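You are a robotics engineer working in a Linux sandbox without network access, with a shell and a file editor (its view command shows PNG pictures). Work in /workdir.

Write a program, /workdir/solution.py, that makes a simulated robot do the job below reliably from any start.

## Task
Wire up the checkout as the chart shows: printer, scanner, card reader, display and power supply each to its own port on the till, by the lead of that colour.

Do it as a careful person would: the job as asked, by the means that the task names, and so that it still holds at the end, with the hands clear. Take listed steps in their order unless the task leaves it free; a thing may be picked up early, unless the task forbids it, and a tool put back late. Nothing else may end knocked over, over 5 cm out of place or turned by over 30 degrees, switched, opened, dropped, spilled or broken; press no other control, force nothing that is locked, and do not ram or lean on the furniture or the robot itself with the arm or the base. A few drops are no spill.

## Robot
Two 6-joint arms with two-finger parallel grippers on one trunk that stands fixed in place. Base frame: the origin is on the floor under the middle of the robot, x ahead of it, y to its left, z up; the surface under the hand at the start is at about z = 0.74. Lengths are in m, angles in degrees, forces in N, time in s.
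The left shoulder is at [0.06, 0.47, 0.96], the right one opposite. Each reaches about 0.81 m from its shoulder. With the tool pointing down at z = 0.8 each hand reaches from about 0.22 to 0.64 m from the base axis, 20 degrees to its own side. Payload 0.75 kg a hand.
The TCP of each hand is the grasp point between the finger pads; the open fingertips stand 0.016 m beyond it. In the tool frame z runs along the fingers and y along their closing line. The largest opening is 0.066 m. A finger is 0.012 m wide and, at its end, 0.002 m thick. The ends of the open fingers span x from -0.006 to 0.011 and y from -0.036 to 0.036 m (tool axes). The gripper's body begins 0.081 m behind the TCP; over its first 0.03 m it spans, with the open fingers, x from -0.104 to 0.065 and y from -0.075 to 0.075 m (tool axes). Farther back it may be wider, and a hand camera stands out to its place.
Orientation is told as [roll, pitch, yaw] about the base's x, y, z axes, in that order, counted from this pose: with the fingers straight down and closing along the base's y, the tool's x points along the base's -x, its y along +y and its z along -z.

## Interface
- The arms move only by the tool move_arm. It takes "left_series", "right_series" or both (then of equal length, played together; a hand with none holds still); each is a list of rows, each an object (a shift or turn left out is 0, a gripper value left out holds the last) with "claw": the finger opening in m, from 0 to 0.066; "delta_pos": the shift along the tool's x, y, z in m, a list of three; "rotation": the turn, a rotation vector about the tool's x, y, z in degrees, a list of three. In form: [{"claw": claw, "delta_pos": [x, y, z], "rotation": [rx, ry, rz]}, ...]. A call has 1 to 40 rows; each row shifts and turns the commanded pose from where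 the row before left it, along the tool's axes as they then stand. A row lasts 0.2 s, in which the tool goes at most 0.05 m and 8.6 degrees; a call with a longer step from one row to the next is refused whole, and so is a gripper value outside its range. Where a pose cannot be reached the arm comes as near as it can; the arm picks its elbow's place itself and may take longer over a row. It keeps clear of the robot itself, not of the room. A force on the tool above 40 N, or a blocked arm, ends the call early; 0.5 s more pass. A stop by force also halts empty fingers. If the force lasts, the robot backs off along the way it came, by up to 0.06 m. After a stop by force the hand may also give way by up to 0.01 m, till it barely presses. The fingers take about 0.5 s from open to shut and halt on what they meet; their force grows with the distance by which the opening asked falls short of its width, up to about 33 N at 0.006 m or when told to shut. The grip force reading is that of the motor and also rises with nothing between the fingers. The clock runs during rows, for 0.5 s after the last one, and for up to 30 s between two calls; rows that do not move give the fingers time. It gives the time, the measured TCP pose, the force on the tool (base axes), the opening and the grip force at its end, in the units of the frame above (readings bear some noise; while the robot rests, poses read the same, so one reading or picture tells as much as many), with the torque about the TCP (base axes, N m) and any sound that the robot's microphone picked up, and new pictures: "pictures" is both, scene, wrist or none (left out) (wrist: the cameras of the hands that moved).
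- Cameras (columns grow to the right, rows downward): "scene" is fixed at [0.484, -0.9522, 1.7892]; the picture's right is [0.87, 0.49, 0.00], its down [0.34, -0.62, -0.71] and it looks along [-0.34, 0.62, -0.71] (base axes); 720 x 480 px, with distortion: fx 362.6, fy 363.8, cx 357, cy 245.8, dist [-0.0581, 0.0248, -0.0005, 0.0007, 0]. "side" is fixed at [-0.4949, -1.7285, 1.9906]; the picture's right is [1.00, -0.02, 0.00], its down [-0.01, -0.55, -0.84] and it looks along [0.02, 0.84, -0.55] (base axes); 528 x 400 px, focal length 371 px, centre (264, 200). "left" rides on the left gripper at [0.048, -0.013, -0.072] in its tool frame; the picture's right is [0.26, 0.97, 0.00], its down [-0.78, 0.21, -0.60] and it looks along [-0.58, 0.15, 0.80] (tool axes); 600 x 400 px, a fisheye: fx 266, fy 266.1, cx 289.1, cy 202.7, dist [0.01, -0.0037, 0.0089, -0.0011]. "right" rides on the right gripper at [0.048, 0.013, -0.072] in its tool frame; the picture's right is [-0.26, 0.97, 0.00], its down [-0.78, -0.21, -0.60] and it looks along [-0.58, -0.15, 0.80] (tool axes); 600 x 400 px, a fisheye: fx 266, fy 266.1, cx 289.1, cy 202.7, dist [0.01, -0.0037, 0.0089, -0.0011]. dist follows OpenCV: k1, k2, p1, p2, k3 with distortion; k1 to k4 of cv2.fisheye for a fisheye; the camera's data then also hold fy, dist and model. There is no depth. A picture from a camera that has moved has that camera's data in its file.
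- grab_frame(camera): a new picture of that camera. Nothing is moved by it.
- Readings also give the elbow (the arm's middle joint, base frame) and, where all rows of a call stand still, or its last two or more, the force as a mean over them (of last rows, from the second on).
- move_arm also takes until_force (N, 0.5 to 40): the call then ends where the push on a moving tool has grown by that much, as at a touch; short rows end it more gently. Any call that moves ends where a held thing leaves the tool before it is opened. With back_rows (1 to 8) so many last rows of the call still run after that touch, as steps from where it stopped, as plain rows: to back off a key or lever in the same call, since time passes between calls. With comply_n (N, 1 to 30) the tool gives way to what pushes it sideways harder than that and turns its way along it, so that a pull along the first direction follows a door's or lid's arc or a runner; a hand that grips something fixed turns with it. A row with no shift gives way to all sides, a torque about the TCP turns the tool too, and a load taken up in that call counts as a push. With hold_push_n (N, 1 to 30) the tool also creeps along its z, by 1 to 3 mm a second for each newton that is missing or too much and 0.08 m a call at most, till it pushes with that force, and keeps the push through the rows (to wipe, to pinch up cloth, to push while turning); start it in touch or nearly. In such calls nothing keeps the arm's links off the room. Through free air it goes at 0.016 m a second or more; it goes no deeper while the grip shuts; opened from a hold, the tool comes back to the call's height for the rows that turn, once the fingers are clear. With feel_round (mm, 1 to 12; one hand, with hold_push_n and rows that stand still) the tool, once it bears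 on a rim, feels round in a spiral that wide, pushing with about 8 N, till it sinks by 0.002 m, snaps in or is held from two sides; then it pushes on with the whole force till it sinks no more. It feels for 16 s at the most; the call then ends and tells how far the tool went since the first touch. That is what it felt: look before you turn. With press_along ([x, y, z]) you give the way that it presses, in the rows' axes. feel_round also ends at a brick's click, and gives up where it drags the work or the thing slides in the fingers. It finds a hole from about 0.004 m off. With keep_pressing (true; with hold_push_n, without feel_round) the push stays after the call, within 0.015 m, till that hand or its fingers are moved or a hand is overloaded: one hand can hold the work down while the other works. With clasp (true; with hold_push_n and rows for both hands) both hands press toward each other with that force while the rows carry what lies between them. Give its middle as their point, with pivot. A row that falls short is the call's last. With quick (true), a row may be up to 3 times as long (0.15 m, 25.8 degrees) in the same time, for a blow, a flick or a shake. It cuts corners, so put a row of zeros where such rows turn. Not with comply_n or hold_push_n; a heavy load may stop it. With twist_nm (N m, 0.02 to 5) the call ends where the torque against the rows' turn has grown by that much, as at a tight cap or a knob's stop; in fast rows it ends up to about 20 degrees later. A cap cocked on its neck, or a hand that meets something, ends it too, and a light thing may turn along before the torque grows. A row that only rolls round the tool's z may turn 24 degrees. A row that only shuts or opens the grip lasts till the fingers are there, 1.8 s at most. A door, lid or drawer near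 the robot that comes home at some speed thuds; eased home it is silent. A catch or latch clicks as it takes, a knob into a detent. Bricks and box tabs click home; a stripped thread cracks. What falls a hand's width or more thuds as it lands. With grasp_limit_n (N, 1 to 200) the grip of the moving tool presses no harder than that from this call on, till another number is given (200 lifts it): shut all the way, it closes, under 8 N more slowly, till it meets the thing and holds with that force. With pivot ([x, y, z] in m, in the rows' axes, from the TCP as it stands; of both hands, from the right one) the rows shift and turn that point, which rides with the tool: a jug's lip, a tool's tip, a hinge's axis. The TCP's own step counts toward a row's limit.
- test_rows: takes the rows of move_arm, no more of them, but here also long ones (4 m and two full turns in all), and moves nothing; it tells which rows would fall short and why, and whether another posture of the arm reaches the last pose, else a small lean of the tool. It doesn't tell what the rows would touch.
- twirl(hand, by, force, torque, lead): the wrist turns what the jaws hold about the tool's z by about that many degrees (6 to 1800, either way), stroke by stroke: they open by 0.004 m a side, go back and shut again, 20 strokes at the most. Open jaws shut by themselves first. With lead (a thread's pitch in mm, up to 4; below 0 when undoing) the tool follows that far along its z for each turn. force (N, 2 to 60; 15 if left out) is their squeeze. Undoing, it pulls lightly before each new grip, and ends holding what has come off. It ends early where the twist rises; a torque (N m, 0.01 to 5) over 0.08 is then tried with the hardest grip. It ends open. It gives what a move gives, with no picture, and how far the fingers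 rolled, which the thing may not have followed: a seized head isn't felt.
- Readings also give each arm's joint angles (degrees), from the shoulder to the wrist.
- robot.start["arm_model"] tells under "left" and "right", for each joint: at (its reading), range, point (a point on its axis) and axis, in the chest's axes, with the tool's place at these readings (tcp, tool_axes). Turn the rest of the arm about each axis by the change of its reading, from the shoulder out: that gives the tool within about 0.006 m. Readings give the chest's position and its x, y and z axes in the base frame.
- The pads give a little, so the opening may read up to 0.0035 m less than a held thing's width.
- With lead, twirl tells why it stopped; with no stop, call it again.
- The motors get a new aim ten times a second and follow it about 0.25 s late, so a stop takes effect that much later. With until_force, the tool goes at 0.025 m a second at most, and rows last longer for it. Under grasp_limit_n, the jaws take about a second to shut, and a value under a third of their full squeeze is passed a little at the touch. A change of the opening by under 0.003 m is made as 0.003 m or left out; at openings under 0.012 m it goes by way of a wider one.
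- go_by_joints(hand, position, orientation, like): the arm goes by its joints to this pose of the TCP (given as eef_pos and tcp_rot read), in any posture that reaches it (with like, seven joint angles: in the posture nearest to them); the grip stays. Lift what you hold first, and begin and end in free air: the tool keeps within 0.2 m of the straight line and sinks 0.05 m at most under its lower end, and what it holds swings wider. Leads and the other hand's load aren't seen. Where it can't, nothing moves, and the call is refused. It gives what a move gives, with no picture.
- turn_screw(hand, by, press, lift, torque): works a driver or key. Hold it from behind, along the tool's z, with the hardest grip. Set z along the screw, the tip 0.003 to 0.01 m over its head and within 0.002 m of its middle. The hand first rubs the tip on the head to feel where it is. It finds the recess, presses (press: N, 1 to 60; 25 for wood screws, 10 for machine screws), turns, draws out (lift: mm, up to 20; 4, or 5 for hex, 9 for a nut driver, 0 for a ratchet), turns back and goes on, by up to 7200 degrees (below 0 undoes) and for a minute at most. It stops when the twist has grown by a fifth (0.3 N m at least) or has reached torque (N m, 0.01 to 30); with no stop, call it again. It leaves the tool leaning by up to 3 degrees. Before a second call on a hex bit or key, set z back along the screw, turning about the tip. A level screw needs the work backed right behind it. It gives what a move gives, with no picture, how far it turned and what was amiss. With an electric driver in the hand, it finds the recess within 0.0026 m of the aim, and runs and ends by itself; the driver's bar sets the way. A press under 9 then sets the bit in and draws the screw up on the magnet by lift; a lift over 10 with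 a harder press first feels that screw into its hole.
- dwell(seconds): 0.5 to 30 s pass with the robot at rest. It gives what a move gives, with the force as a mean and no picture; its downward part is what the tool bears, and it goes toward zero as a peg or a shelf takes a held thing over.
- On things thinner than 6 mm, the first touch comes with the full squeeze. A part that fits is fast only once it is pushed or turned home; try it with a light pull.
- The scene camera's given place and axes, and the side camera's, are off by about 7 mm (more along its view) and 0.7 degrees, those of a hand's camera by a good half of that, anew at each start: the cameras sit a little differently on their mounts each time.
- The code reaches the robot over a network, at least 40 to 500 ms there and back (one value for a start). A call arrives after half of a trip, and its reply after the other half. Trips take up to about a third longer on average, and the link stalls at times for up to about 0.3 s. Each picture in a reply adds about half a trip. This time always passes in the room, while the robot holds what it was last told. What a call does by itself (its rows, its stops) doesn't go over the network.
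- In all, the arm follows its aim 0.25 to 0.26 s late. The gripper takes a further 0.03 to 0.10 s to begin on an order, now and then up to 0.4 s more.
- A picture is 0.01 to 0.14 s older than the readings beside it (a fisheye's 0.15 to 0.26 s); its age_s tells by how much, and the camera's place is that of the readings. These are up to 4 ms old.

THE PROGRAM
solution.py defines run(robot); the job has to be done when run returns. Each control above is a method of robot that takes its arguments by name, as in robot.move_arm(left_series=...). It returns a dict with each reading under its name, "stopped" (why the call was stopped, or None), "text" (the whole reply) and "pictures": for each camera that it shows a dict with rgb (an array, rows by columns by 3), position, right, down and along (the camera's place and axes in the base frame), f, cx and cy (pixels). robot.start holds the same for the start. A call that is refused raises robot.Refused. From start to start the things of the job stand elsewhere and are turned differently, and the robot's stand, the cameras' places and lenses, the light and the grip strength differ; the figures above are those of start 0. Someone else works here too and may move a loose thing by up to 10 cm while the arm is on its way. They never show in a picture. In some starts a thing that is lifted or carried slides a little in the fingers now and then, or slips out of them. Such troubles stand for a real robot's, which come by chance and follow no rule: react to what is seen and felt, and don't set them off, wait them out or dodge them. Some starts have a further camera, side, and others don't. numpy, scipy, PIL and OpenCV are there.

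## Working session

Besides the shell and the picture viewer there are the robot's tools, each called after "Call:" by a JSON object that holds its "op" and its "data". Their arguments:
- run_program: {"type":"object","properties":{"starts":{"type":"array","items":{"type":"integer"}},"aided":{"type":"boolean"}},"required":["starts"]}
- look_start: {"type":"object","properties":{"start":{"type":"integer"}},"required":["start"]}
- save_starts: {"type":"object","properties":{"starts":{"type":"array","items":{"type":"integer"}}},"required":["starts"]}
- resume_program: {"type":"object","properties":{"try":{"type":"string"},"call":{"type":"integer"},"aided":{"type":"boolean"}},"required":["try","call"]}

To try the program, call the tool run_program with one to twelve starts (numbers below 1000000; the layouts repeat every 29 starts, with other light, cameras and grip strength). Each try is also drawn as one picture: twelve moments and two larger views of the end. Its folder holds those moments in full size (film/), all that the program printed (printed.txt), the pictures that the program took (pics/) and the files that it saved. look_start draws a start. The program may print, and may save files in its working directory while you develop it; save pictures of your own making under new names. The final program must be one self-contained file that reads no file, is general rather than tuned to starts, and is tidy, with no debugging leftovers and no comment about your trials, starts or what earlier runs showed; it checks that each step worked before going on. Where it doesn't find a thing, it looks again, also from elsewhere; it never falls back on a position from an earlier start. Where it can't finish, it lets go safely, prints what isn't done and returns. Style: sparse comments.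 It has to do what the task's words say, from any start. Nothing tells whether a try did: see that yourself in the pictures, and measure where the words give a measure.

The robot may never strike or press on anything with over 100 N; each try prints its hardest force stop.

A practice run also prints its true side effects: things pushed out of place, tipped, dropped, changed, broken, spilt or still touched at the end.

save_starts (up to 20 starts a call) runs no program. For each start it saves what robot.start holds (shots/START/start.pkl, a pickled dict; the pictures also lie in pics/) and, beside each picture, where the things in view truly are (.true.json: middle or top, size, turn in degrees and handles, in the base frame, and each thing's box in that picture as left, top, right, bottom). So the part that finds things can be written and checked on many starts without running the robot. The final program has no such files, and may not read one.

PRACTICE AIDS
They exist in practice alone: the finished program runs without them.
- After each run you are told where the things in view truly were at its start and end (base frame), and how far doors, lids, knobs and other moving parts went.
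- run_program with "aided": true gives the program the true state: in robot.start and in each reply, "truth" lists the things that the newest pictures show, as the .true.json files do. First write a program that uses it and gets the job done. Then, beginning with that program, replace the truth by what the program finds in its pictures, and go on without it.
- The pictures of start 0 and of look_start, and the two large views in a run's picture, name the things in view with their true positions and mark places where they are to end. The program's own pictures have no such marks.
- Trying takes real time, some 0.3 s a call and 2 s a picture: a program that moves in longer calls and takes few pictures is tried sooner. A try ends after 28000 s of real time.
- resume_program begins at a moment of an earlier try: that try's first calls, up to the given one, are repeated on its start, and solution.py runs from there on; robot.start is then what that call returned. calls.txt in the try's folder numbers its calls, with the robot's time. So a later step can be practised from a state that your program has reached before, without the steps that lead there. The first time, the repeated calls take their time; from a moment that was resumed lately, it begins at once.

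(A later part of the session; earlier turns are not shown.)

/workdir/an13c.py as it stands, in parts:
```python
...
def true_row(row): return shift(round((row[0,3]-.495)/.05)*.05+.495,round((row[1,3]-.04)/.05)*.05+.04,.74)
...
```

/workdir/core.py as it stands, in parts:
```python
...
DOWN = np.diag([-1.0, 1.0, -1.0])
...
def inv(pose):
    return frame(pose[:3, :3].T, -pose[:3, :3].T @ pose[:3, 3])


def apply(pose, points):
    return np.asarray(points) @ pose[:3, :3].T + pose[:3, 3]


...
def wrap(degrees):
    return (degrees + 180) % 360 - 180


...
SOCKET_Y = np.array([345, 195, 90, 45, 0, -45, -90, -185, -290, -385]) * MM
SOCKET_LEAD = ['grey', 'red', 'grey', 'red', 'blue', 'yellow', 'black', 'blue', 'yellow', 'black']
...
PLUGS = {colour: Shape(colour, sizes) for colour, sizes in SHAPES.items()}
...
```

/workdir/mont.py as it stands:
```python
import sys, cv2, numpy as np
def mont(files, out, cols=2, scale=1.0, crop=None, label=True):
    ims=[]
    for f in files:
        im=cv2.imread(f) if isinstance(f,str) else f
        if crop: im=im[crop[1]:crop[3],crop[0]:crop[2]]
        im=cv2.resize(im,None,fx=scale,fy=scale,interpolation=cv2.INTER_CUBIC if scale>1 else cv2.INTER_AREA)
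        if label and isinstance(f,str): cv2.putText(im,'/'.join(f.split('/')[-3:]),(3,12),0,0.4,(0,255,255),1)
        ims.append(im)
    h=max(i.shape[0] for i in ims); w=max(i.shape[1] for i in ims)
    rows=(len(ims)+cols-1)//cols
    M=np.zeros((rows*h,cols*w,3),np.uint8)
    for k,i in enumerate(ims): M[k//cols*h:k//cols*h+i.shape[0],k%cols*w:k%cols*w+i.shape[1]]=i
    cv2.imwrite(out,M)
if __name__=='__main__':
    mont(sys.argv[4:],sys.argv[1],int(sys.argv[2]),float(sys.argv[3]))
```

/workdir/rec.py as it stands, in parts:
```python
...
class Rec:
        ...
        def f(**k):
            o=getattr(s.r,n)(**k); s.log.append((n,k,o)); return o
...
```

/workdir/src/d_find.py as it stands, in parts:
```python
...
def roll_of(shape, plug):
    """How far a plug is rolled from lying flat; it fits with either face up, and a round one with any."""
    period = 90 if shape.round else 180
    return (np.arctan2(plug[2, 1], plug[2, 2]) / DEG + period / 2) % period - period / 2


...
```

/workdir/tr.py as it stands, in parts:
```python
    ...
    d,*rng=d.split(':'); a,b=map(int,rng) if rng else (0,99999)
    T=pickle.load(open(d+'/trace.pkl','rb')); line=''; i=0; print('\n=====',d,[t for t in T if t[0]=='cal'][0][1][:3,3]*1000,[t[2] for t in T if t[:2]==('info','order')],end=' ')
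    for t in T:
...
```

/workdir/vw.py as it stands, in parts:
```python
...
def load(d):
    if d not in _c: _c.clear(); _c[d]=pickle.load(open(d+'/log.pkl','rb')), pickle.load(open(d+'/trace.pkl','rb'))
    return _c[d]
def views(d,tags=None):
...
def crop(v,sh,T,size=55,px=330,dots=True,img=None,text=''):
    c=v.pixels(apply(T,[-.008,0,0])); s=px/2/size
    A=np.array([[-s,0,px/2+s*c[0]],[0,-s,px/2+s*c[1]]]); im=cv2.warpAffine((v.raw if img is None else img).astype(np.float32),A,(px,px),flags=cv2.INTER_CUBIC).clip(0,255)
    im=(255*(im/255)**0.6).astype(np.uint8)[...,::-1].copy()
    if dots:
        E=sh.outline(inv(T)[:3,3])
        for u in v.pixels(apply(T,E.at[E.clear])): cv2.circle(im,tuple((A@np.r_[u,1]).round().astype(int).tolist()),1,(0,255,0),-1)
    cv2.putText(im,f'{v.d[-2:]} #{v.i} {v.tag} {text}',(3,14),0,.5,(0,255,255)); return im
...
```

```bash
cd /workdir; sed -i "s/line=''; i=0;/line=''; i=0; kind=''; lo=9;/" tr.py; python tr.py vhpge runs/016_start56:75:240 runs/016_start58:155:460
```

```text
===== runs/016_start56 [493.9  40.2 737.1] [0] 
#81 0 l-15,6 0.6 (-134,-99,-130) >l-15,10 0.7 (-140,-111,-129r10) g[-0.8  0.3 -1.1] H26/36 A[2.2 0.8 1. ]55/60 H37/41 A[-0.8 -1.   1.3]41/45 e-0.9,-0.6,0.3 e0.7,-0.4,0.3 e2.3,-0.5,0.1 p2.4,-0.5,-0.0(2,0,0|6) p3.4,-0.6,0.2(4,0,0|5) p3.6,-0.7,0.2(6,0,0|9) p4.1,-1.0,0.2(9,0,0|11) p4.4,-1.0,0.2(12,1,-0|16) p4.5,-1.1,0.1(15,1,-0|18) p4.6,-1.1,0.0(18,2,-0|20) p4.7,-1.1,0.0(21,3,-0|23) p4.9,-1.1,0.0(24,4,-0|28) p6.3,-0.8,0.8(27,4,-0|30) p6.4,-0.8,0.8(30,5,-1|36) force x#120 H39/39 A[ 0.7  1.2 -1.3]56/58 H32/39 A[-0.7 -0.9  0.7]42/45 e-0.6,-0.3,0.3 e1.5,-0.6,0.7 e2.7,-0.5,-0.5 p3.1,-0.5,-0.4(2,0,0|6) p3.3,-0.5,-0.2(4,0,0|5) p4.2,-0.5,-0.0(6,0,0|9) p4.7,-0.6,-0.1(9,0,0|12) p5.2,-0.6,-0.4(12,0,0|16) p6.3,-0.5,-0.5(15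,1,0|18) p6.6,-0.5,-0.5(18,1,1|22) p6.9,-0.7,-0.4(21,2,1|27) p7.3,-0.7,-0.4(24,2,1|28) p8.2,-0.6,-0.1(27,3,2|33) p8.7,-0.6,0.1(30,3,2|35) p12.4,-0.3,1.6(32,3,2|34) force x#156 H46/47 A[ 0.9  0.9 -0.6]54/58 H38/50 A[ 0.2  0.1 -0.5]38/47 e-0.2,-0.6,-0.9 e0.9,-0.5,-1.3 e0.9,-0.4,-1.3 p1.0,-0.5,-1.3(2,0,0|8) p1.1,-0.5,-1.4(4,0,0|9) p1.1,-0.5,-1.5(6,0,0|12) p1.2,-0.5,-1.5(9,0,0|16) p1.8,-0.8,-1.2(12,0,0|17) p1.9,-0.8,-1.3(15,1,0|22) p2.0,-0.8,-1.3(18,1,0|26) p2.0,-0.8,-1.4(21,2,0|29) p2.0,-0.7,-1.5(24,3,1|34) p2.1,-0.7,-1.5(27,3,1|38) force x#198 H47/47 A[ 0.  -0.5  0.4]55/58 H35/48 A[-0.8 -0.8  0.4]36/44 e-1.1,0.2,1.4 e0.3,-0.1,0.2 e1.6,-0.3,0.5 p1.6,-0.3,0.5(2,0,0|6) p1.7,-0.3,0.5(4,0,0|10) p1.7,-0.3,0.4(6,0,0|11) p1.8,-0.3,0.4(9,0,0|12) p1.8,-0.4,0.4(12,0,1|15) p1.8,-0.3,0.4(15,1,1|18) p2.4,-0.2,0.7(18,1,2|20) p3.3,-0.1,1.4(21,1,2|25) p3.4,-0.2,1.4(24,1,2|29) p3.4,-0.2,1.4(27,1,2|36) p3.5,-0.2,1.4(30,1,2|39) force x#229 H44/44 A[ 1.   0.5 -0.8]46/53 
===== runs/016_start58 [498.6  36.  737.5] [1] 
#162 1 l-10,-10 0.3 (-77,376,115) >l-15,-10,a5 0.3 (-79,376,115) g[-1.9  0.5 -1.4] H41/43 A[1.4 0.  0.7]46/46 H36/44 A[-0.6 -0.5  0.9]51/51 e-0.8,-0.5,0.2 e0.6,-0.1,0.5 e0.5,-0.1,0.3 p1.0,0.6,0.3(2,0,0|4) p1.5,0.1,-0.1(4,0,0|8) p1.8,-0.1,-0.1(6,0,0|9) p2.3,-0.7,0.3(9,0,0|9) p3.4,-1.0,0.3(12,0,-0|13) p4.9,-1.1,0.1(15,1,-0|15) p5.8,-1.2,0.3(18,2,-0|22) p5.9,-1.5,0.3(21,3,-1|25) p6.1,-1.7,0.3(24,4,-1|27) p6.5,-2.0,0.2(26,4,-1|27) p7.0,-2.0,0.2(29,1,-1|30) p10.8,-1.6,1.6(30,0,-1|30) p10.9,-1.7,1.5(30,1,-2|38) force x#202 H48/51 A[-0.5  1.4  0.1]37/38 H51/52 A[ 0.1 -0.8  0.3]45/49 e-1.3,-0.4,-0.8 e-0.2,-0.7,-0.4 e1.5,-0.3,-0.7 p1.8,-0.2,-0.6(2,0,0|5) p1.9,-0.2,-0.6(4,0,0|7) p2.0,-0.3,-0.6(6,0,0|14) p1.9,-0.5,-0.8(9,0,0|14) p2.0,-0.8,-0.8(12,0,1|18) p2.1,-0.8,-0.7(15,1,1|19) p2.1,-1.1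,-0.8(18,1,2|20) p2.2,-1.2,-0.7(21,2,2|26) p2.1,-1.7,-0.8(24,3,3|28) p2.1,-1.7,-0.8(26,2,3|30) p2.2,-1.8,-0.9(28,-0,4|35) p2.3,-1.7,-0.9(30,-2,4|38) force x#239 H48/51 A[-0.   0.7 -0.2]35/37 H51/53 A[ 0.  -0.3  0. ]45/49 e-0.9,-0.9,-1.0 e-0.7,-0.8,-1.2 e-0.6,-0.8,-1.2 p-0.6,-0.8,-1.2(2,0,0|10) p-0.6,-0.8,-1.2(4,0,0|9) p-0.6,-1.0,-1.3(6,0,0|12) p-0.5,-1.1,-1.3(9,0,0|14) p-0.5,-1.3,-1.3(12,1,0|17) p-0.2,-1.4,-1.3(15,2,0|18) x#265 H49/51 A[-0.2  0.2 -0. ]40/41 H51/52 A[ 0.2 -0.1 -0. ]45/49 e-1.6,-1.2,1.6 e0.8,-0.9,1.0 e1.3,-1.2,1.1 p1.2,-1.4,0.9(2,0,0|5) p1.4,-1.4,1.0(4,0,0|6) p1.5,-1.5,0.9(6,0,0|8) p1.7,-1.7,1.0(9,0,0|13) p1.7,-1.9,1.0(12,1,0|14) p1.7,-2.0,1.0(15,3,0|16) p1.7,-2.1,0.9(18,4,1|19) p1.8,-2.4,0.9(21,5,1|23) p1.8,-2.6,0.8(24,4,1|25) p1.9,-2.5,0.8(26,2,1|30) p1.9,-2.5,0.7(28,0,2|32) p1.8,-2.9,0.8(30,-1,2|35) p1.8,-3.0,0.8(30,-1,2|35) p1.8,-2.9,0.8(30,-1,3|33) x#296 H47/50 A[-0.   0.  -0.5]47/48 H50/50 A[ 0.1 -0.1  0.5]46/49 e-1.2,0.9,0.1 e0.4,1.5,-0.5 e2.0,0.7,-0.6 p2.3,0.6,-0.6(2,0,0|5) p2.7,0.3,-0.5(4,0,0|4) p2.8,0.3,-0.5(6,0,0|7) p3.0,-0.0,-0.5(9,0,0|10) p3.6,-0.1,-0.3(12,1,0|14) p4.1,-0.4,-0.2(15,2,1|18) p4.0,-0.9,-0.2(18,3,1|22) p4.1,-1.1,-0.2(21,4,1|26) p4.0,-1.3,-0.3(24,4,1|28) p4.1,-1.3,-0.4(26,2,1|32) p4.2,-1.3,-0.4(28,0,1|35) p4.3,-1.4,-0.5(30,-1,2|34) p4.4,-1.3,-0.5(30,-1,2|36) p4.4,-1.5,-0.5(30,-1,2|38) x#328 H46/48 A[ 0.1  0.3 -0.3]50/51 H43/49 A[-0.2 -0.7  0.4]47/49 e-0.3,-2.3,-0.0 e1.3,-1.4,-0.2 e2.1,-1.7,-0.2 p2.7,-1.3,-0.0(2,0,0|5) p3.8,-1.1,-0.3(4,0,0|7) p4.1,-1.0,-0.3(6,0,0|12) p4.2,-1.1,-0.4(9,0,0|12) p4.4,-1.4,-0.5(12,-0,0|17) p4.4,-1.4,-0.5(15,0,1|20) p4.6,-1.5,-0.5(18,0,1|23) p5.8,-1.5,0.1(21,0,1|24) p6.0,-1.8,0.2(24,1,1|27) p6.2,-1.9,0.0(27,1,1|33) p6.3,-2.0,0.1(29,-0,1|37) p6.3,-2.0,0.0(31,-2,1|37) p6.3,-1.9,-0.1(31,-2,1|40) force x#362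 NOTIN 
#380 1 l-25,0 1.0 (-98,260,80) >l-25,0 1.0 (-99,263,80) g[-1.4  1.   0.1] H33/33 A[ 1.7 -0.4  0.2]42/43 H25/37 A[-0.6 -0.3  0.9]42/43 e-0.7,0.3,-0.8 e1.3,0.8,0.0 e2.7,0.6,-0.1 p3.2,1.2,-0.1(2,0,0|4) p3.6,0.6,-0.2(4,0,0|6) p4.2,0.5,-0.3(6,0,0|7) p5.4,-0.0,-0.2(9,0,0|9) p5.5,-0.2,-0.4(12,0,0|14) p6.4,-0.3,-0.5(15,0,0|14) p6.9,-0.5,-0.5(18,0,1|20) p7.1,-0.7,-0.6(21,1,1|21) p7.4,-0.9,-0.5(24,1,2|25) p7.9,-0.9,-0.1(27,2,2|30) p8.2,-0.9,-0.0(29,1,2|32) p12.6,-1.2,2.6(31,-1,2|30) p18.5,-1.3,6.1(31,0,0|33) force x#427 H24/38 A[-0.2  0.8 -0. ]45/46 p5.3,-0.6,1.7(2,0,0|5) p5.3,-0.6,1.7(4,0,0|7) p5.3,-0.8,1.7(6,0,0|8) p5.4,-0.9,1.7(9,0,0|11) p5.6,-1.2,1.6(12,1,-1|13) p5.9,-0.9,1.9(15,1,-2|12) p8.4,-0.9,1.8(18,2,-4|14)! OK 
#457 3 l-30,0 0.9 (-82,259,12) >l-30,-3 0.6 (-80,260,12r-13) g[-0.4  0.5 -0.6] 
```

```bash
cd /workdir; cat vw.py pk.py; python - <<'E'
import pickle
L=pickle.load(open('runs/016_start56/log.pkl','rb'))
for t in L[120][2]['truth']: print(t)
print(L[119][2]['text'])
E
```

```text
from core import *
import pickle,sys
from mont import mont
class FA: pass
_c={}
def load(d):
    if d not in _c: _c.clear(); _c[d]=pickle.load(open(d+'/log.pkl','rb')), pickle.load(open(d+'/trace.pkl','rb'))
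    return _c[d]
def views(d,tags=None):
    L,T=load(d); cal=[t for t in T if t[0]=='cal'][0]; seated=set(); k=None
    for t in T:
        if t[0]=='plan': k=t[1]
        if t[0]=='seated': seated=seated|{t[1]}
        if t[0]!='view' or (tags and t[1] not in tags): continue
        _,tag,name,i,cam,op,*more=t
        a=FA(); a.mount=cal[2][name=='right'][2]; a.q=a.reading=None; a.opening=op; a.pose=lambda:np.eye(4); a.row=cal[1]; a.name=name
        v=View(L[i][2]['pictures'][name],a); v.raw=L[i][2]['pictures'][name]['rgb']; v.camera=cam; v.tag=tag; v.more=more; v.i=i; v.k=k; v.seated=seated; v.truth=L[i][2].get('truth',[]); v.d=d
        yield v
def truth(v,c):
    out=[]
    for t in v.truth:
        if t['name']==c+' plug':
            p=inv(v.arm.row)@frame(rot_z((t['yaw']+90)*DEG)@rot_y((90-t['tilt'])*DEG),t['centre'])@shift(t['size'][2]/2-PLUGS[c].nose); out.append(p)
    return out
def full(v,marks=(),scale=1):
    im=(255*(v.raw[...,::-1]/255)**.7).astype(np.uint8).copy()
    for sh,p,col in marks:
        T=inv(v.camera)@p; E=sh.outline(inv(T)[:3,3])
        for u in v.pixels(apply(T,E.at[E.clear])): cv2.circle(im,tuple(u.round().astype(int).tolist()),0,col,-1)
    im=cv2.resize(im[::-1,::-1],None,fx=scale,fy=scale,interpolation=cv2.INTER_AREA); cv2.putText(im,f'{v.d[-2:]} #{v.i} {v.tag} {v.arm.name[0]}',(3,14),0,.5,(0,255,255)); return im
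def crop(v,sh,T,size=55,px=330,dots=True,img=None,text=''):
    c=v.pixels(apply(T,[-.008,0,0])); s=px/2/size
    A=np.array([[-s,0,px/2+s*c[0]],[0,-s,px/2+s*c[1]]]); im=cv2.warpAffine((v.raw if img is None else img).astype(np.float32),A,(px,px),flags=cv2.INTER_CUBIC).clip(0,255)
    im=(255*(im/255)**0.6).astype(np.uint8)[...,::-1].copy()
    if dots:
        E=sh.outline(inv(T)[:3,3])
        for u in v.pixels(apply(T,E.at[E.clear])): cv2.circle(im,tuple((A@np.r_[u,1]).round().astype(int).tolist()),1,(0,255,0),-1)
    cv2.putText(im,f'{v.d[-2:]} #{v.i} {v.tag} {text}',(3,14),0,.5,(0,255,255)); return im
if __name__=='__main__':
    d,a,b,tags,cols=sys.argv[1:6]; sc=float(sys.argv[6]) if len(sys.argv)>6 else 1
    mont([full(v,scale=sc) for v in views(d,tags.split(',') if tags!='-' else None) if int(a)<=v.i<=int(b)],'v/a.png',int(cols))
from an13c import *
from tr import short
def episodes(d):
    L,T=load(d); E=[]
    for t in T:
        if t[0]=='plan': E.append(dict(plan=t,views={},out=None,g=None,o=[]))
        if not E: continue
        e=E[-1]
        if t[0]=='view' and e['out'] is None: e['views'].setdefault(t[1],t[3])
        if t[0]=='grasp': e['g']=t[1]
        if t[0]=='opening': e['o'].append((t[1]-t[2])*1000)
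        if t[0]=='trouble' and e['out'] is None: e['out']=short(t[2])
        if t[0]=='seated': e['out']='OK'
    return E
def nearest(v,c,p):
    tr=[(np.linalg.norm((inv(true_row(v.arm.row))@np.r_[x['centre'],1])[:2]-apply(p,[-.015,0,0])[:2]),x) for x in v.truth if x['name']==c+' plug']
    return min(tr,key=lambda t:t[0]) if tr else (1,None)
if __name__=='__main__':
    want=sys.argv[1].split(','); ims=[]
    for d in sorted(sum((glob.glob(a) for a in sys.argv[2:]),[])):
        V={v.i:v for v in views(d,['hover','close'])}; last=None
        for e in episodes(d):
            p=e['plan']; c=SOCKET_LEAD[p[1]]; out=e['out']
            if out=='grip': out='griptug' if p[6]=='cable' else 'grip' if len(e['o'])<=2 else 'lost'
            if out not in want or (out=='grip' and abs(e['g'][2])>5) : continue
            if last is not None and np.linalg.norm((last-p[5])[:2,3])<.02: continue
            last=p[5]; v=V.get(e['views'].get('close',e['views'].get('hover')))
            if v is None: continue
            pose=v.more[1]; T=inv(v.camera)@pose; dist,x=nearest(v,c,pose)
            im=crop(v,PLUGS[c],T,0.045*266/np.linalg.norm(T[:3,3]),190,dots=p[6]!='cable',text='')
            cv2.putText(im,f"{out} {e['o'][0] if e['o'] else 0:.0f} l{p[2][1]} {'S' if on_its_side(pose) else ''} z{e['g'][2] if e['g'] is not None else 0:.0f}",(3,170),0,.45,(0,0,255))
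            if x: cv2.putText(im,f"d{dist*1000:.0f} z{(x['foot_top_z'][0]-.74)*1000:.0f}-{(x['foot_top_z'][1]-.74)*1000:.0f} t{x['tilt']}",(3,185),0,.45,(0,0,255))
            ims.append(im)
    print(len(ims)); mont(ims[:48],'v/a.png',8)
{'name': 'grey lead', 'centre': [0.451, 0.233, 0.755], 'corners': [[0.428, 0.027, 0.747], [0.428, 0.027, 0.747], [0.452, 0.386, 0.788], [0.422, 0.396, 0.776]], 'top_z': 0.792}
{'name': 'grey plug', 'centre': [0.415, 0.01, 0.746], 'size': [0.017, 0.01, 0.049], 'yaw': -37.0, 'tilt': 87, 'foot_top_z': [0.74, 0.752]}
{'name': 'grey plug', 'centre': [0.474, 0.385, 0.784], 'size': [0.017, 0.01, 0.049], 'yaw': -91.0, 'tilt': 79, 'foot_top_z': [0.775, 0.794]}
{'name': 'red lead', 'centre': [0.407, 0.212, 0.742], 'corners': [[0.39, 0.131, 0.742], [0.471, 0.185, 0.742], [0.423, 0.308, 0.745], [0.351, 0.235, 0.742]], 'top_z': 0.745}
{'name': 'red plug', 'centre': [0.409, 0.327, 0.745], 'size': [0.017, 0.01, 0.049], 'yaw': -26.0, 'tilt': 90, 'foot_top_z': [0.74, 0.75]}
{'name': 'red plug', 'centre': [0.431, 0.329, 0.745], 'size': [0.017, 0.01, 0.049], 'yaw': -20.0, 'tilt': 90, 'foot_top_z': [0.74, 0.75]}
{'name': 'blue lead', 'centre': [0.302, -0.282, 0.743], 'corners': [[0.267, -0.375, 0.742], [0.365, -0.18, 0.746], [0.326, -0.184, 0.746], [0.244, -0.36, 0.742]], 'top_z': 0.746}
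{'name': 'blue plug', 'centre': [0.323, -0.159, 0.746], 'size': [0.015, 0.013, 0.053], 'yaw': 5.0, 'tilt': 90, 'foot_top_z': [0.74, 0.753]}
{'name': 'blue plug', 'centre': [0.363, -0.156, 0.746], 'size': [0.015, 0.013, 0.053], 'yaw': 5.0, 'tilt': 90, 'foot_top_z': [0.74, 0.753]}
{'name': 'yellow lead', 'centre': [0.302, 0.185, 0.742], 'corners': [[0.283, 0.072, 0.745], [0.323, 0.072, 0.745], [0.318, 0.279, 0.742], [0.286, 0.281, 0.742]], 'top_z': 0.745}
{'name': 'yellow plug', 'centre': [0.284, 0.049, 0.745], 'size': [0.021, 0.011, 0.049], 'yaw': -179.0, 'tilt': 90, 'foot_top_z': [0.74, 0.751]}
{'name': 'yellow plug', 'centre': [0.324, 0.05, 0.745], 'size': [0.021, 0.011, 0.049], 'yaw': -179.0, 'tilt': 90, 'foot_top_z': [0.74, 0.751]}
{'name': 'black lead', 'centre': [0.454, -0.014, 0.742], 'corners': [[0.464, -0.113, 0.742], [0.488, -0.107, 0.742], [0.439, 0.099, 0.746], [0.404, 0.086, 0.746]], 'top_z': 0.746}
{'name': 'black plug', 'centre': [0.393, 0.106, 0.746], 'size': [0.012, 0.012, 0.05], 'yaw': 28.0, 'tilt': 90, 'foot_top_z': [0.74, 0.752]}
{'name': 'black plug', 'centre': [0.43, 0.12, 0.746], 'size': [0.012, 0.012, 0.05], 'yaw': 24.0, 'tilt': 91, 'foot_top_z': [0.74, 0.753]}
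time_s: 248.7
left_eef_pos: [0.4814, 0.3849, 0.7983]
left_tcp_rot: [1.3, -6.5, -3.6]
left_wrist_force: [-2.0, -0.5, 2.8]
left_moment: [-0.05, 0.0, 0.04]
left_opening: 0.0157
left_finger_force: 32.7
left_joint angles: [12.5, 26.8, 0.0, 106.0, -3.4, 41.0, 11.4]
left_elbow: [0.2441, 0.4289, 1.201]
right_eef_pos: [0.2994, -0.4016, 0.9814]
right_tcp_rot: [0.0, 0.1, -0.4]
right_wrist_force: [1.0, -0.6, -0.3]
right_moment: [0.04, -0.03, 0.01]
right_opening: 0.0659
right_finger_force: 0.2
right_joint angles: [15.9, -18.5, 0.0, 124.5, 0.1, 74.2, 16.2]
right_elbow: [0.023, -0.481, 1.263]
left joints allow a turn about the tool's z of: [180.0, -160.0]
chest position: [-0.0001, 0.0, 0.9599]
chest axes: [[1.0, 0.0, 0.0001], [0.0, 1.0, 0.0], [-0.0001, 0.0, 1.0]]
head pan, tilt: [-6.6, 54.2]
stops so far: 1, the hardest at 40 N
```

```bash
cd /workdir; cat an13c.py | head -40; cat > i1.py <<'E'
from an13c import *
import glob
def attempts(d):
    L,T=load(d); cal=[t for t in T if t[0]=='cal'][0]; row=true_row(cal[1]); A=[]; cur=None; hands=[]
    def tp(i,k):
        c=SOCKET_LEAD[k]; best=None
        for t in L[i][2].get('truth',[]):
            if t['name']==c+' plug':
                p=apply(inv(row),t['centre']); dd=np.linalg.norm(p-[-.025,SOCKET_Y[k],.04])
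                if dd<.03: best=(p-[0,SOCKET_Y[k],.04])*1000,wrap((t['yaw']+90+90)%180-90),t['tilt']-90
        return best
    for t in T:
        if t[0]=='plan': k=t[1]; hold=t[2]; arm=t[3]; roll=0
        if t[0]=='replan': hold=t[1]; arm=t[2]; roll=roll_of(PLUGS['red'],t[4])
        if t[0]=='view' and t[1]=='hand': hands.append(t)
        if t[0]=='opening': op=(t[1]-t[2])*1000
        if t[0]=='step' and t[1]=='p':
            if cur is None:
                cur=dict(d=d,k=k,hold=hold,arm=arm,roll=roll,hand=hands[-1],P=[],pre=tp(hands[-1][3],k),op=op,out='?',post=None); A.append(cur)
            cur['P'].append((t[4],t[5],t[3],t[7],t[2]))
        if t[0]=='seated' and cur: cur['out']='OK'; cur=None
        if t[0]=='view' and t[1]=='stuck' and cur: cur['out']='x'; cur['post']=tp(t[3],k); cur['i']=t[3]; cur=None
        if t[0]=='trouble': cur=None
    return A
if __name__=='__main__':
  want=sys.argv[1]
  for d in sorted(sum((glob.glob(a) for a in sys.argv[2:]),[])):
    last=None
    for a in attempts(d):
        if str(a['k']) not in want: continue
        h=a['hand']; held=h[7]; e=Rotation.from_matrix(DOWN@held[:3,:3]).as_euler('YZX',degrees=True)
        P=a['P']; dep=[p[0][0] for p in P]; f=[p[1][0] for p in P]
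        at=lambda F: np.interp(F,f,dep) if max(f)>=F-.1 else np.nan
        fm=lambda x: '-' if x is None else f'y{x[1]:.0f} t{x[2]:.0f}'
        print(d[-2:],f"#{P[0][4]:<4}",a['k'],a['arm'][0],f"{a['hold'][0]},{a['hold'][1]:.0f},{a['hold'][3]*1000:.0f}".ljust(10),f"r{a['roll']:<3.0f} o{a['op']:.1f}",'held',e.round(0),(apply(held,[-.015,0,0])*1000).round(0),'pre',fm(a['pre']),'off',P[0][0].round(1),' '.join(f'{at(F):.1f}' for F in (9,15,21,27)),a['out'],f'{f[-1]:.0f}',fm(a['post']) if a['out']=='x' else '')
E
python i1.py 0123 'runs/016*'
```

```text
from vw import *
import glob
np.set_printoptions(precision=1,suppress=True,linewidth=250)
def true_row(row): return shift(round((row[0,3]-.495)/.05)*.05+.495,round((row[1,3]-.04)/.05)*.05+.04,.74)
def true_plug(v,c):
    tr=[x for x in v.truth if x['name']==c+' plug']
    if not tr: return None
    x=max(tr,key=lambda x:x['centre'][2])
    return inv(true_row(v.arm.row))@frame(rot_z((x['yaw']+90)*DEG)@rot_y((x['tilt']-90)*DEG*SG),x['centre'])@shift(x['size'][2]/2-PLUGS[c].nose)
SG=-1
if __name__=='__main__':
  R={}
  for d in sorted(glob.glob('runs/013*')):
    L,T=load(d); al={}
    last=None
    for t in T:
        if t[0]=='view': last=t[3]
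        if t[0]=='align': al[last]=t
    for v in views(d,['hand']):
        c,H,m,n=v.more[:4]; tp=true_plug(v,c)
        if tp is None or v.i not in al or m<.5*n or al[v.i][2]<.65*al[v.i][3]: continue
        est=v.camera@inv(v.arm.mount)@H@twist(al[v.i][1]*UNIT); sh=PLUGS[c]
        e=np.r_[(apply(est,[sh.nose,0,0])-apply(tp,[sh.nose,0,0]))*1000,(apply(est,[-.016,0,0])-apply(tp,[-.016,0,0]))[2]*1000,(np.arcsin(est[2,0])-np.arcsin(tp[2,0]))/DEG,np.arcsin(est[2,0])/DEG,np.arcsin(tp[2,0])/DEG,heading(est)-heading(tp)]
        R.setdefault((c,v.arm.name),[]).append(e)
  for k,e in sorted(R.items()):
    e=np.array(e); print(k,len(e),'med',np.median(e,0),'sd',e.std(0), 'corr',np.corrcoef(e[:,5],e[:,6])[0,1].round(2))
55 #80   1 l -25,0,0    r1   o-1.3 held [23.  0. -2.] [ 4.  0. 13.] pre y0 t0 off [ 2.3 -0.3  0. ] 3.4 5.7 9.8 nan OK 21 
55 #119  3 l -25,0,0    r1   o-1.3 held [25.  1.  0.] [ 3.  0. 13.] pre y0 t-1 off [ 1.1 -2.1 -1.1] 1.1 1.2 nan nan x 15 y-1 t0
55 #143  3 l -25,0,0    r1   o-1.3 held [26.  0. -0.] [ 4.  0. 12.] pre y0 t0 off [ 0.5 -0.9  0.5] 2.2 5.4 nan nan OK 18 
55 #226  2 l -35,0,-5   r1   o-1.2 held [49.  5. -1.] [-6.  0. 24.] pre y-4 t14 off [7.  3.9 0.5] 11.4 11.4 11.6 11.7 x 29 y-3 t0
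55 #261  2 l -35,0,-5   r1   o-1.2 held [23.  6.  2.] [-15.  -1.  29.] pre - off [7.2 3.2 1.2] 35.8 38.0 39.5 39.9 x 28 y-2 t-30
55 #296  2 l -35,0,-5   r1   o-1.2 held [32.  3.  3.] [-18.   1.  22.] pre - off [8.8 2.8 0. ] 37.1 37.3 38.0 41.3 x 28 y0 t-34
55 #330  2 l -35,0,-5   r1   o-1.2 held [37.  5.  2.] [-18.   1.  30.] pre - off [6.6 4.3 1.7] 46.7 48.6 48.9 48.9 x 31 y-2 t-33
55 #465  0 l -20,0,-5   r-1  o-1.2 held [16.  0. -1.] [-3.  0. 16.] pre y0 t1 off [ 2.5 -0.4 -0.1] 4.9 6.6 10.7 nan OK 21 
56 #107  0 l -15,10,0   r10  o-1.4 held [7. 0. 0.] [ 6.  0. 17.] pre y-1 t6 off [ 2.4 -0.5 -0. ] 4.1 4.5 4.7 6.3 x 30 y-1 t-11
56 #142  0 l -15,10,0   r10  o-1.4 held [14.  0.  1.] [ 7.  1. 17.] pre y0 t-2 off [ 3.1 -0.5 -0.4] 4.7 6.3 6.9 8.2 x 32 y-1 t-6
56 #186  0 l -15,10,0   r10  o-1.4 held [9. 1. 2.] [11.  1. 20.] pre y-1 t-2 off [ 1.  -0.5 -1.3] 1.2 1.9 2.0 2.1 x 27 y1 t-5
56 #216  0 l -15,10,0   r10  o-1.4 held [10.  0.  2.] [12.  1. 19.] pre y-1 t-3 off [ 1.6 -0.3  0.5] 1.8 1.8 3.3 3.4 x 30 y0 t-16
56 #248  0 l -15,10,0   r10  o-1.4 held [24.  1.  2.] [13.  1. 16.] pre y-1 t-1 off [ 2.3  0.8 -0.1] 4.7 4.8 5.6 9.9 x 30 y-2 t-8
56 #290  0 l -15,10,0   r10  o-1.4 held [21.  0.  1.] [16.  1. 16.] pre y-1 t-1 off [ 1.5 -0.9 -0.6] 3.8 4.6 5.6 5.8 x 32 y-1 t-7
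56 #357  0 l -15,6,0    r3   o-1.4 held [-9. -0. -0.] [ 4.  1. 20.] pre y-1 t7 off [-5.9  0.2  0.4] -5.8 -5.5 nan nan x 15 y0 t-7
56 #471  0 l -15,0,0    r4   o-1.4 held [16.  0. -0.] [ 4.  1. 14.] pre y-1 t0 off [2.6 0.4 0.4] 5.0 6.0 6.4 7.4 x 32 y0 t-5
56 #500  0 l -15,0,0    r4   o-1.1 held [18. -1.  0.] [ 4.  1. 14.] pre y-2 t-3 off [ 8.2 -0.7 -0.4] 8.2 8.4 8.8 10.0 x 32 y0 t-4
56 #529  0 l -15,0,0    r4   o-1.4 held [20.  0.  0.] [ 4.  0. 14.] pre y0 t0 off [ 1.7 -0.4 -0.4] 2.4 4.0 4.9 5.9 OK 32 
57 #160  1 l -30,0,0    r1   o-1.4 held [29.  0.  0.] [ 4.  0. 15.] pre y0 t0 off [ 1.7 -1.3 -0.3] 1.8 2.3 2.4 4.0 x 30 y-1 t-34
57 #220  1 l -20,0,0    r-0  o-1.4 held [22.  1.  1.] [ 3.  0. 12.] pre y0 t0 off [ 2.1 -0.8 -0.1] 3.6 6.1 nan nan OK 18 
57 #260  3 l -15,-31,0  r-31 o-1.4 held [15. -0. -0.] [ 5.  0. 17.] pre y0 t0 off [ 1.2 -0.9 -0.3] 3.9 6.5 nan nan OK 18 
57 #398  0 l -10,0,-5   r2   o-1.3 held [21.  0. -0.] [-5.  0. 20.] pre y0 t0 off [ 2.8  0.4 -0. ] 5.0 9.1 nan nan OK 15 
58 #187  1 l -15,-10,5  r-0  o-1.2 held [15.  1.  3.] [10.  0. 15.] pre y0 t0 off [1.  0.6 0.3] 2.3 4.9 5.9 6.7 x 30 y0 t-5
58 #225  1 l -15,-10,5  r-0  o-1.2 held [ 5. -0.  1.] [14.  0. 17.] pre y0 t-1 off [ 1.8 -0.2 -0.6] 1.9 2.1 2.2 2.1 x 30 y1 t-5
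58 #258  1 l -15,-10,5  r-0  o-1.2 held [ 2. -1.  1.] [14.  1. 17.] pre y0 t-1 off [-0.6 -0.8 -1.2] -0.5 -0.2 nan nan x 15 y0 t-8
58 #281  1 l -15,-10,5  r-0  o-1.2 held [ 4. -0.  1.] [14.  0. 17.] pre y0 t-1 off [ 1.2 -1.4  0.9] 1.7 1.7 1.8 1.9 x 30 y1 t-10
58 #313  1 l -15,-10,5  r-0  o-1.2 held [ 9. -0.  1.] [14.  0. 16.] pre y0 t-2 off [ 2.3  0.6 -0.6] 3.0 4.1 4.1 4.2 x 30 y0 t-6
58 #347  1 l -15,-10,5  r-0  o-1.2 held [12. -0.  2.] [14.  0. 16.] pre y0 t-1 off [ 2.7 -1.3 -0. ] 4.2 4.4 5.8 6.2 x 31 y0 t-8
58 #412  1 l -25,0,0    r1   o-1.2 held [21.  1.  0.] [ 4.  1. 16.] pre y0 t0 off [ 3.2  1.2 -0.1] 5.4 6.4 7.1 7.9 x 31 y1 t-1
58 #441  1 l -25,0,0    r1   o-1.2 held [17.  1.  0.] [ 2. -0. 13.] pre y1 t3 off [ 5.3 -0.6  1.7] 5.4 5.9 nan nan OK 18 
58 #489  3 l -30,-3,0   r-13 o-1.2 held [31.  2.  1.] [ 4.  0. 15.] pre y0 t-2 off [ 1.9 -0.7 -0.6] 3.9 6.1 nan nan OK 18 
58 #555  0 l -15,18,0   r18  o-1.1 held [17. -0. -1.] [ 1.  1. 19.] pre y-1 t1 off [ 3.3 -1.  -0.3] 3.6 6.8 8.3 nan x 24 y9 t-4
58 #710  0 l -15,6,0    r5   o-1.1 held [14.  1. -1.] [ 2.  0. 16.] pre y14 t29 off [ 2.9 -1.4 -1. ] 5.7 6.4 11.0 nan OK 21 
59 #163  1 l -25,0,0    r1   o-1.2 held [26.  1.  0.] [ 4.  0. 13.] pre y0 t1 off [ 2.6 -0.1 -0.2] 5.1 8.2 nan nan OK 15 
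59 #200  3 l -25,0,0    r1   o-1.2 held [25.  1. -0.] [ 4.  0. 13.] pre y0 t0 off [ 1.2 -0.8 -0.2] 4.2 9.6 nan nan OK 15 
59 #277  0 l -15,-7,5   r-7  o-1.1 held [13.  1.  2.] [ 8.  0. 15.] pre y0 t-1 off [3.3 0.3 0.3] 4.8 5.0 5.2 7.0 x 30 y-2 t-8
59 #313  0 l -15,-7,5   r-7  o-1.1 held [19.  1.  1.] [10.  0. 13.] pre y-1 t1 off [ 2.1  0.5 -0.1] 3.3 5.2 9.6 nan OK 21 
59 #371  2 l -25,0,0    r-0  o-1.1 held [22. -1. -1.] [ 3.  0. 14.] pre y0 t0 off [ 2.4 -0.3  0. ] 5.1 10.3 nan nan OK 15 
60 #121  0 l -10,11,-5  r11  o-1.1 held [11.  1.  3.] [ 2.  0. 20.] pre y0 t0 off [ 1.9 -0.5  0.6] 3.6 5.3 9.1 14.9 x 27 y-1 t-4
60 #206  0 l -10,13,-5  r13  o-0.7 held [28.  2. -3.] [-3. -0. 14.] pre y-3 t14 off [ 2.1 -0.9 -0.2] 3.0 3.4 3.6 5.1 x 32 y-2 t18
60 #240  0 l -10,13,-5  r13  o-1.1 held [15.  1. -0.] [ 2. -0. 12.] pre y-1 t11 off [ 2.5 -0.3 -0.4] 4.6 7.9 11.0 nan OK 21 
61 #85   1 l -40,0,0    r1   o-1.3 held [40.  0. -0.] [ 5. -0. 16.] pre y0 t0 off [ 0.9 -0.4  0.4] 2.2 3.6 nan nan OK 18 
61 #125  3 l -25,0,0    r1   o-1.3 held [27.  1.  1.] [ 2.  0. 14.] pre y0 t0 off [ 2.  -0.7 -0.5] 3.9 6.6 nan nan OK 18 
61 #219  2 l -35,24,0   r34  o-1.2 held [50.  1. -2.] [ 4.  0. 16.] pre y0 t19 off [ 5.2 -0.1 -1.4] 6.7 6.9 7.0 7.8 OK 29 
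61 #319  0 l -15,0,0    r-0  o-1.2 held [16.  1.  0.] [ 2.  0. 18.] pre y0 t0 off [ 2.1  1.8 -0.9] 2.3 2.3 2.5 14.3 x 27 y0 t-27
62 #78   1 l -20,0,0    r1   o-1.4 held [18.  0.  1.] [ 4.  1. 16.] pre y0 t1 off [3.2 0.  0.2] 5.6 6.4 7.6 8.9 x 32 y-1 t-2
62 #106  1 l -20,0,0    r1   o-1.4 held [17. -1. -0.] [ 4. -0. 13.] pre y-1 t2 off [4.9 0.  0.9] 5.1 7.0 nan nan OK 18 
62 #147  3 l -20,0,5    r1   o-1.4 held [23.  1.  0.] [10.  0. 13.] pre y-1 t1 off [ 2.5 -0.8 -0.5] 3.7 6.3 nan nan OK 18 
62 #218  2 l -35,-10,0  r0   o-1.0 held [31.  0.  2.] [ 6.  1. 15.] pre y1 t-6 off [2.2 0.3 0.2] 4.0 6.0 9.8 nan OK 21 
62 #279  0 l -15,6,0    r6   o-1.0 held [8. 1. 2.] [ 3.  0. 14.] pre y-1 t7 off [ 2.3 -0.4 -0.1] 4.0 5.6 6.5 8.2 ? 32 
62 #328  0 l -15,0,0    r1   o-1.3 held [15.  1.  0.] [ 5.  0. 13.] pre y-1 t0 off [ 2.3 -0.5 -0.6] 4.4 6.1 nan nan OK 18 
63 #276  1 l -25,0,0    r0   o-1.4 held [21.  0. -0.] [ 1.  1. 18.] pre y0 t1 off [4.2 0.5 1. ] 6.5 6.8 7.7 8.2 x 32 y1 t-9
63 #320  1 l -25,0,0    r0   o-1.4 held [22. -0. -0.] [ 1.  1. 19.] pre y0 t0 off [ 4.4  1.3 -0.7] 7.4 7.8 8.8 9.1 x 31 y2 t-6
63 #381  1 l -25,0,0    r2   o-1.4 held [26.  1.  0.] [ 4.  0. 13.] pre y0 t1 off [ 0.2 -0.9  0.3] 2.5 4.4 nan nan OK 18 
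63 #420  3 l -30,0,-5   r1   o-1.4 held [35. -0. -1.] [ 0.  0. 18.] pre y1 t-2 off [ 2.5 -0.1 -0.9] 5.5 10.8 nan nan OK 15 
64 #177  1 l -10,0,0    r-0  o-1.4 held [11.  1.  1.] [ 4.  0. 12.] pre y0 t0 off [ 1.5 -1.  -0. ] 3.2 5.1 9.8 nan OK 21 
64 #216  3 l -25,0,-5   r1   o-1.4 held [24.  0. -0.] [ 0.  0. 17.] pre y0 t-1 off [ 2.  -0.6 -0.1] 4.6 7.2 nan nan OK 18 
64 #379  2 l -25,-17,0  r-17 o-1.3 held [41.  4.  1.] [-2. -0. 12.] pre y0 t17 off [4.6 1.1 0.9] 6.5 6.9 7.0 7.3 x 29 y-2 t9
64 #421  2 l -25,-17,0  r-17 o-1.3 held [52.  6.  1.] [-2. -1. 12.] pre y-3 t21 off [ 5.1  0.8 -0.2] 6.1 7.2 7.5 8.6 x 27 y-4 t16
64 #461  2 l -25,-17,0  r-17 o-1.3 held [51.  7.  1.] [-0. -1. 11.] pre y-6 t17 off [ 3.3 -0.3 -2. ] 3.6 5.4 5.7 6.0 x 28 y-4 t14
64 #501  2 l -25,-17,0  r-17 o-1.3 held [54.  7. -1.] [-5.  1. 18.] pre y-7 t17 off [7.7 3.3 2.1] 11.8 12.1 12.2 12.4 x 30 y-5 t20
64 #549  2 l -25,-17,0  r-17 o-1.3 held [46.  6.  1.] [ 2. -1.  8.] pre y-4 t18 off [ 1.6  0.7 -0.8] 2.6 3.1 3.6 6.3 OK 28 
65 #244  2 l -25,0,0    r-0  o-1.4 held [26.  1.  1.] [ 2.  1. 16.] pre y0 t-1 off [ 4.  -0.8  0.5] 4.1 4.2 4.6 4.7 x 29 y-2 t1
65 #277  2 l -25,0,0    r-0  o-1.4 held [26.  1.  1.] [ 2.  1. 17.] pre y0 t0 off [ 4.7  4.9 -0.7] 4.8 4.9 5.1 5.6 x 30 y-1 t-22
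65 #321  2 l -25,0,0    r-0  o-1.4 held [50.  4. -0.] [10.  1. 13.] pre y-1 t0 off [ 5.6  1.6 -1.5] 9.1 10.2 14.0 nan OK 21 
66 #257  1 l -25,0,0    r0   o-1.4 held [25.  1. -1.] [ 4.  0. 14.] pre y0 t0 off [ 1.7 -0.6 -0.2] 4.0 5.2 9.9 nan OK 21 
66 #296  3 l -25,0,0    r1   o-1.4 held [26.  0.  0.] [ 4. -0. 13.] pre y0 t-1 off [ 0.7 -1.3 -0.8] 3.6 8.1 nan nan OK 15 
66 #380  0 l -15,23,0   r29  o-1.3 held [17.  1.  2.] [ 2.  0. 18.] pre y0 t0 off [ 2.7 -0.6 -0.9] 5.0 6.9 7.3 20.1 x 27 y0 t-3
66 #406  0 l -15,23,0   r29  o-1.3 held [30.  3.  0.] [-0. -0. 12.] pre y-1 t3 off [11.1 -0.4 -1.3] 11.2 11.3 12.3 nan OK 21 
66 #452  2 l -25,32,0   r32  o-1.0 held [45.  2.  1.] [ 4. -0.  7.] pre y0 t13 off [ 6.2  5.6 -1.2] 8.5 9.1 8.9 9.3 x 30 y0 t20
66 #500  2 l -25,32,0   r32  o-1.3 held [55.  2.  1.] [ 2.  0. 11.] pre y-2 t30 off [ 7.1  4.  -0.5] 17.8 17.9 18.1 nan x 21 y0 t29
66 #537  2 l -25,32,0   r32  o-1.3 held [39.  1. -0.] [8. 1. 8.] pre y0 t8 off [6.5 3.5 0.4] 10.8 11.4 11.7 11.8 x 30 y1 t19
66 #577  2 l -25,32,0   r32  o-1.3 held [49.  2.  0.] [-0.  0. 12.] pre y-2 t34 off [9.9 3.5 3.5] 20.0 20.1 20.5 19.8 x 32 -
66 #623  2 l -25,32,0   r32  o-1.3 held [50.  1. -0.] [ 0.  0. 12.] pre y-1 t28 off [8.8 4.9 0. ] 19.8 19.9 20.1 nan x 24 y2 t29
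66 #662  2 l -25,32,0   r32  o-1.3 held [49.  0. -0.] [ 0. -0. 11.] pre y-1 t28 off [ 9.2  3.5 -0.5] 19.7 19.8 nan nan x 15 y2 t29
66 #733  2 l -20,0,5    r1   o-1.3 held [20.  1.  1.] [ 7.  1. 15.] pre y0 t-1 off [ 1.9 -1.  -1.5] 4.7 5.5 7.0 10.6 OK 27 
```

```bash
cd /workdir; cat > i2.py <<'E'
from an13c import *
ims=[]
for a in sys.argv[1:]:
    s,*ii=a.split(':'); d=glob.glob(f'runs/0*_start{s}')[-1] if '/' not in s else s
    d=sorted(glob.glob(f'runs/0*_start{s}'))[-1]
    V=list(views(d,['hand']))
    for i in ii:
        for v in [v for v in V if v.i<=int(i)][-2:]:
            c,H,m,n=v.more[:4]; T=inv(v.arm.mount)@H
            ims.append(crop(v,PLUGS[c],T,75,300,text=f'{m}/{n} p{Rotation.from_matrix(DOWN@H[:3,:3]).as_euler("YZX",degrees=True)[0]:.0f}'))
mont(ims,'v/a.png',4)
E
python i2.py 55:226 56:107 60:206 61:219 64:379 66:452
```

```text
(no output)
```

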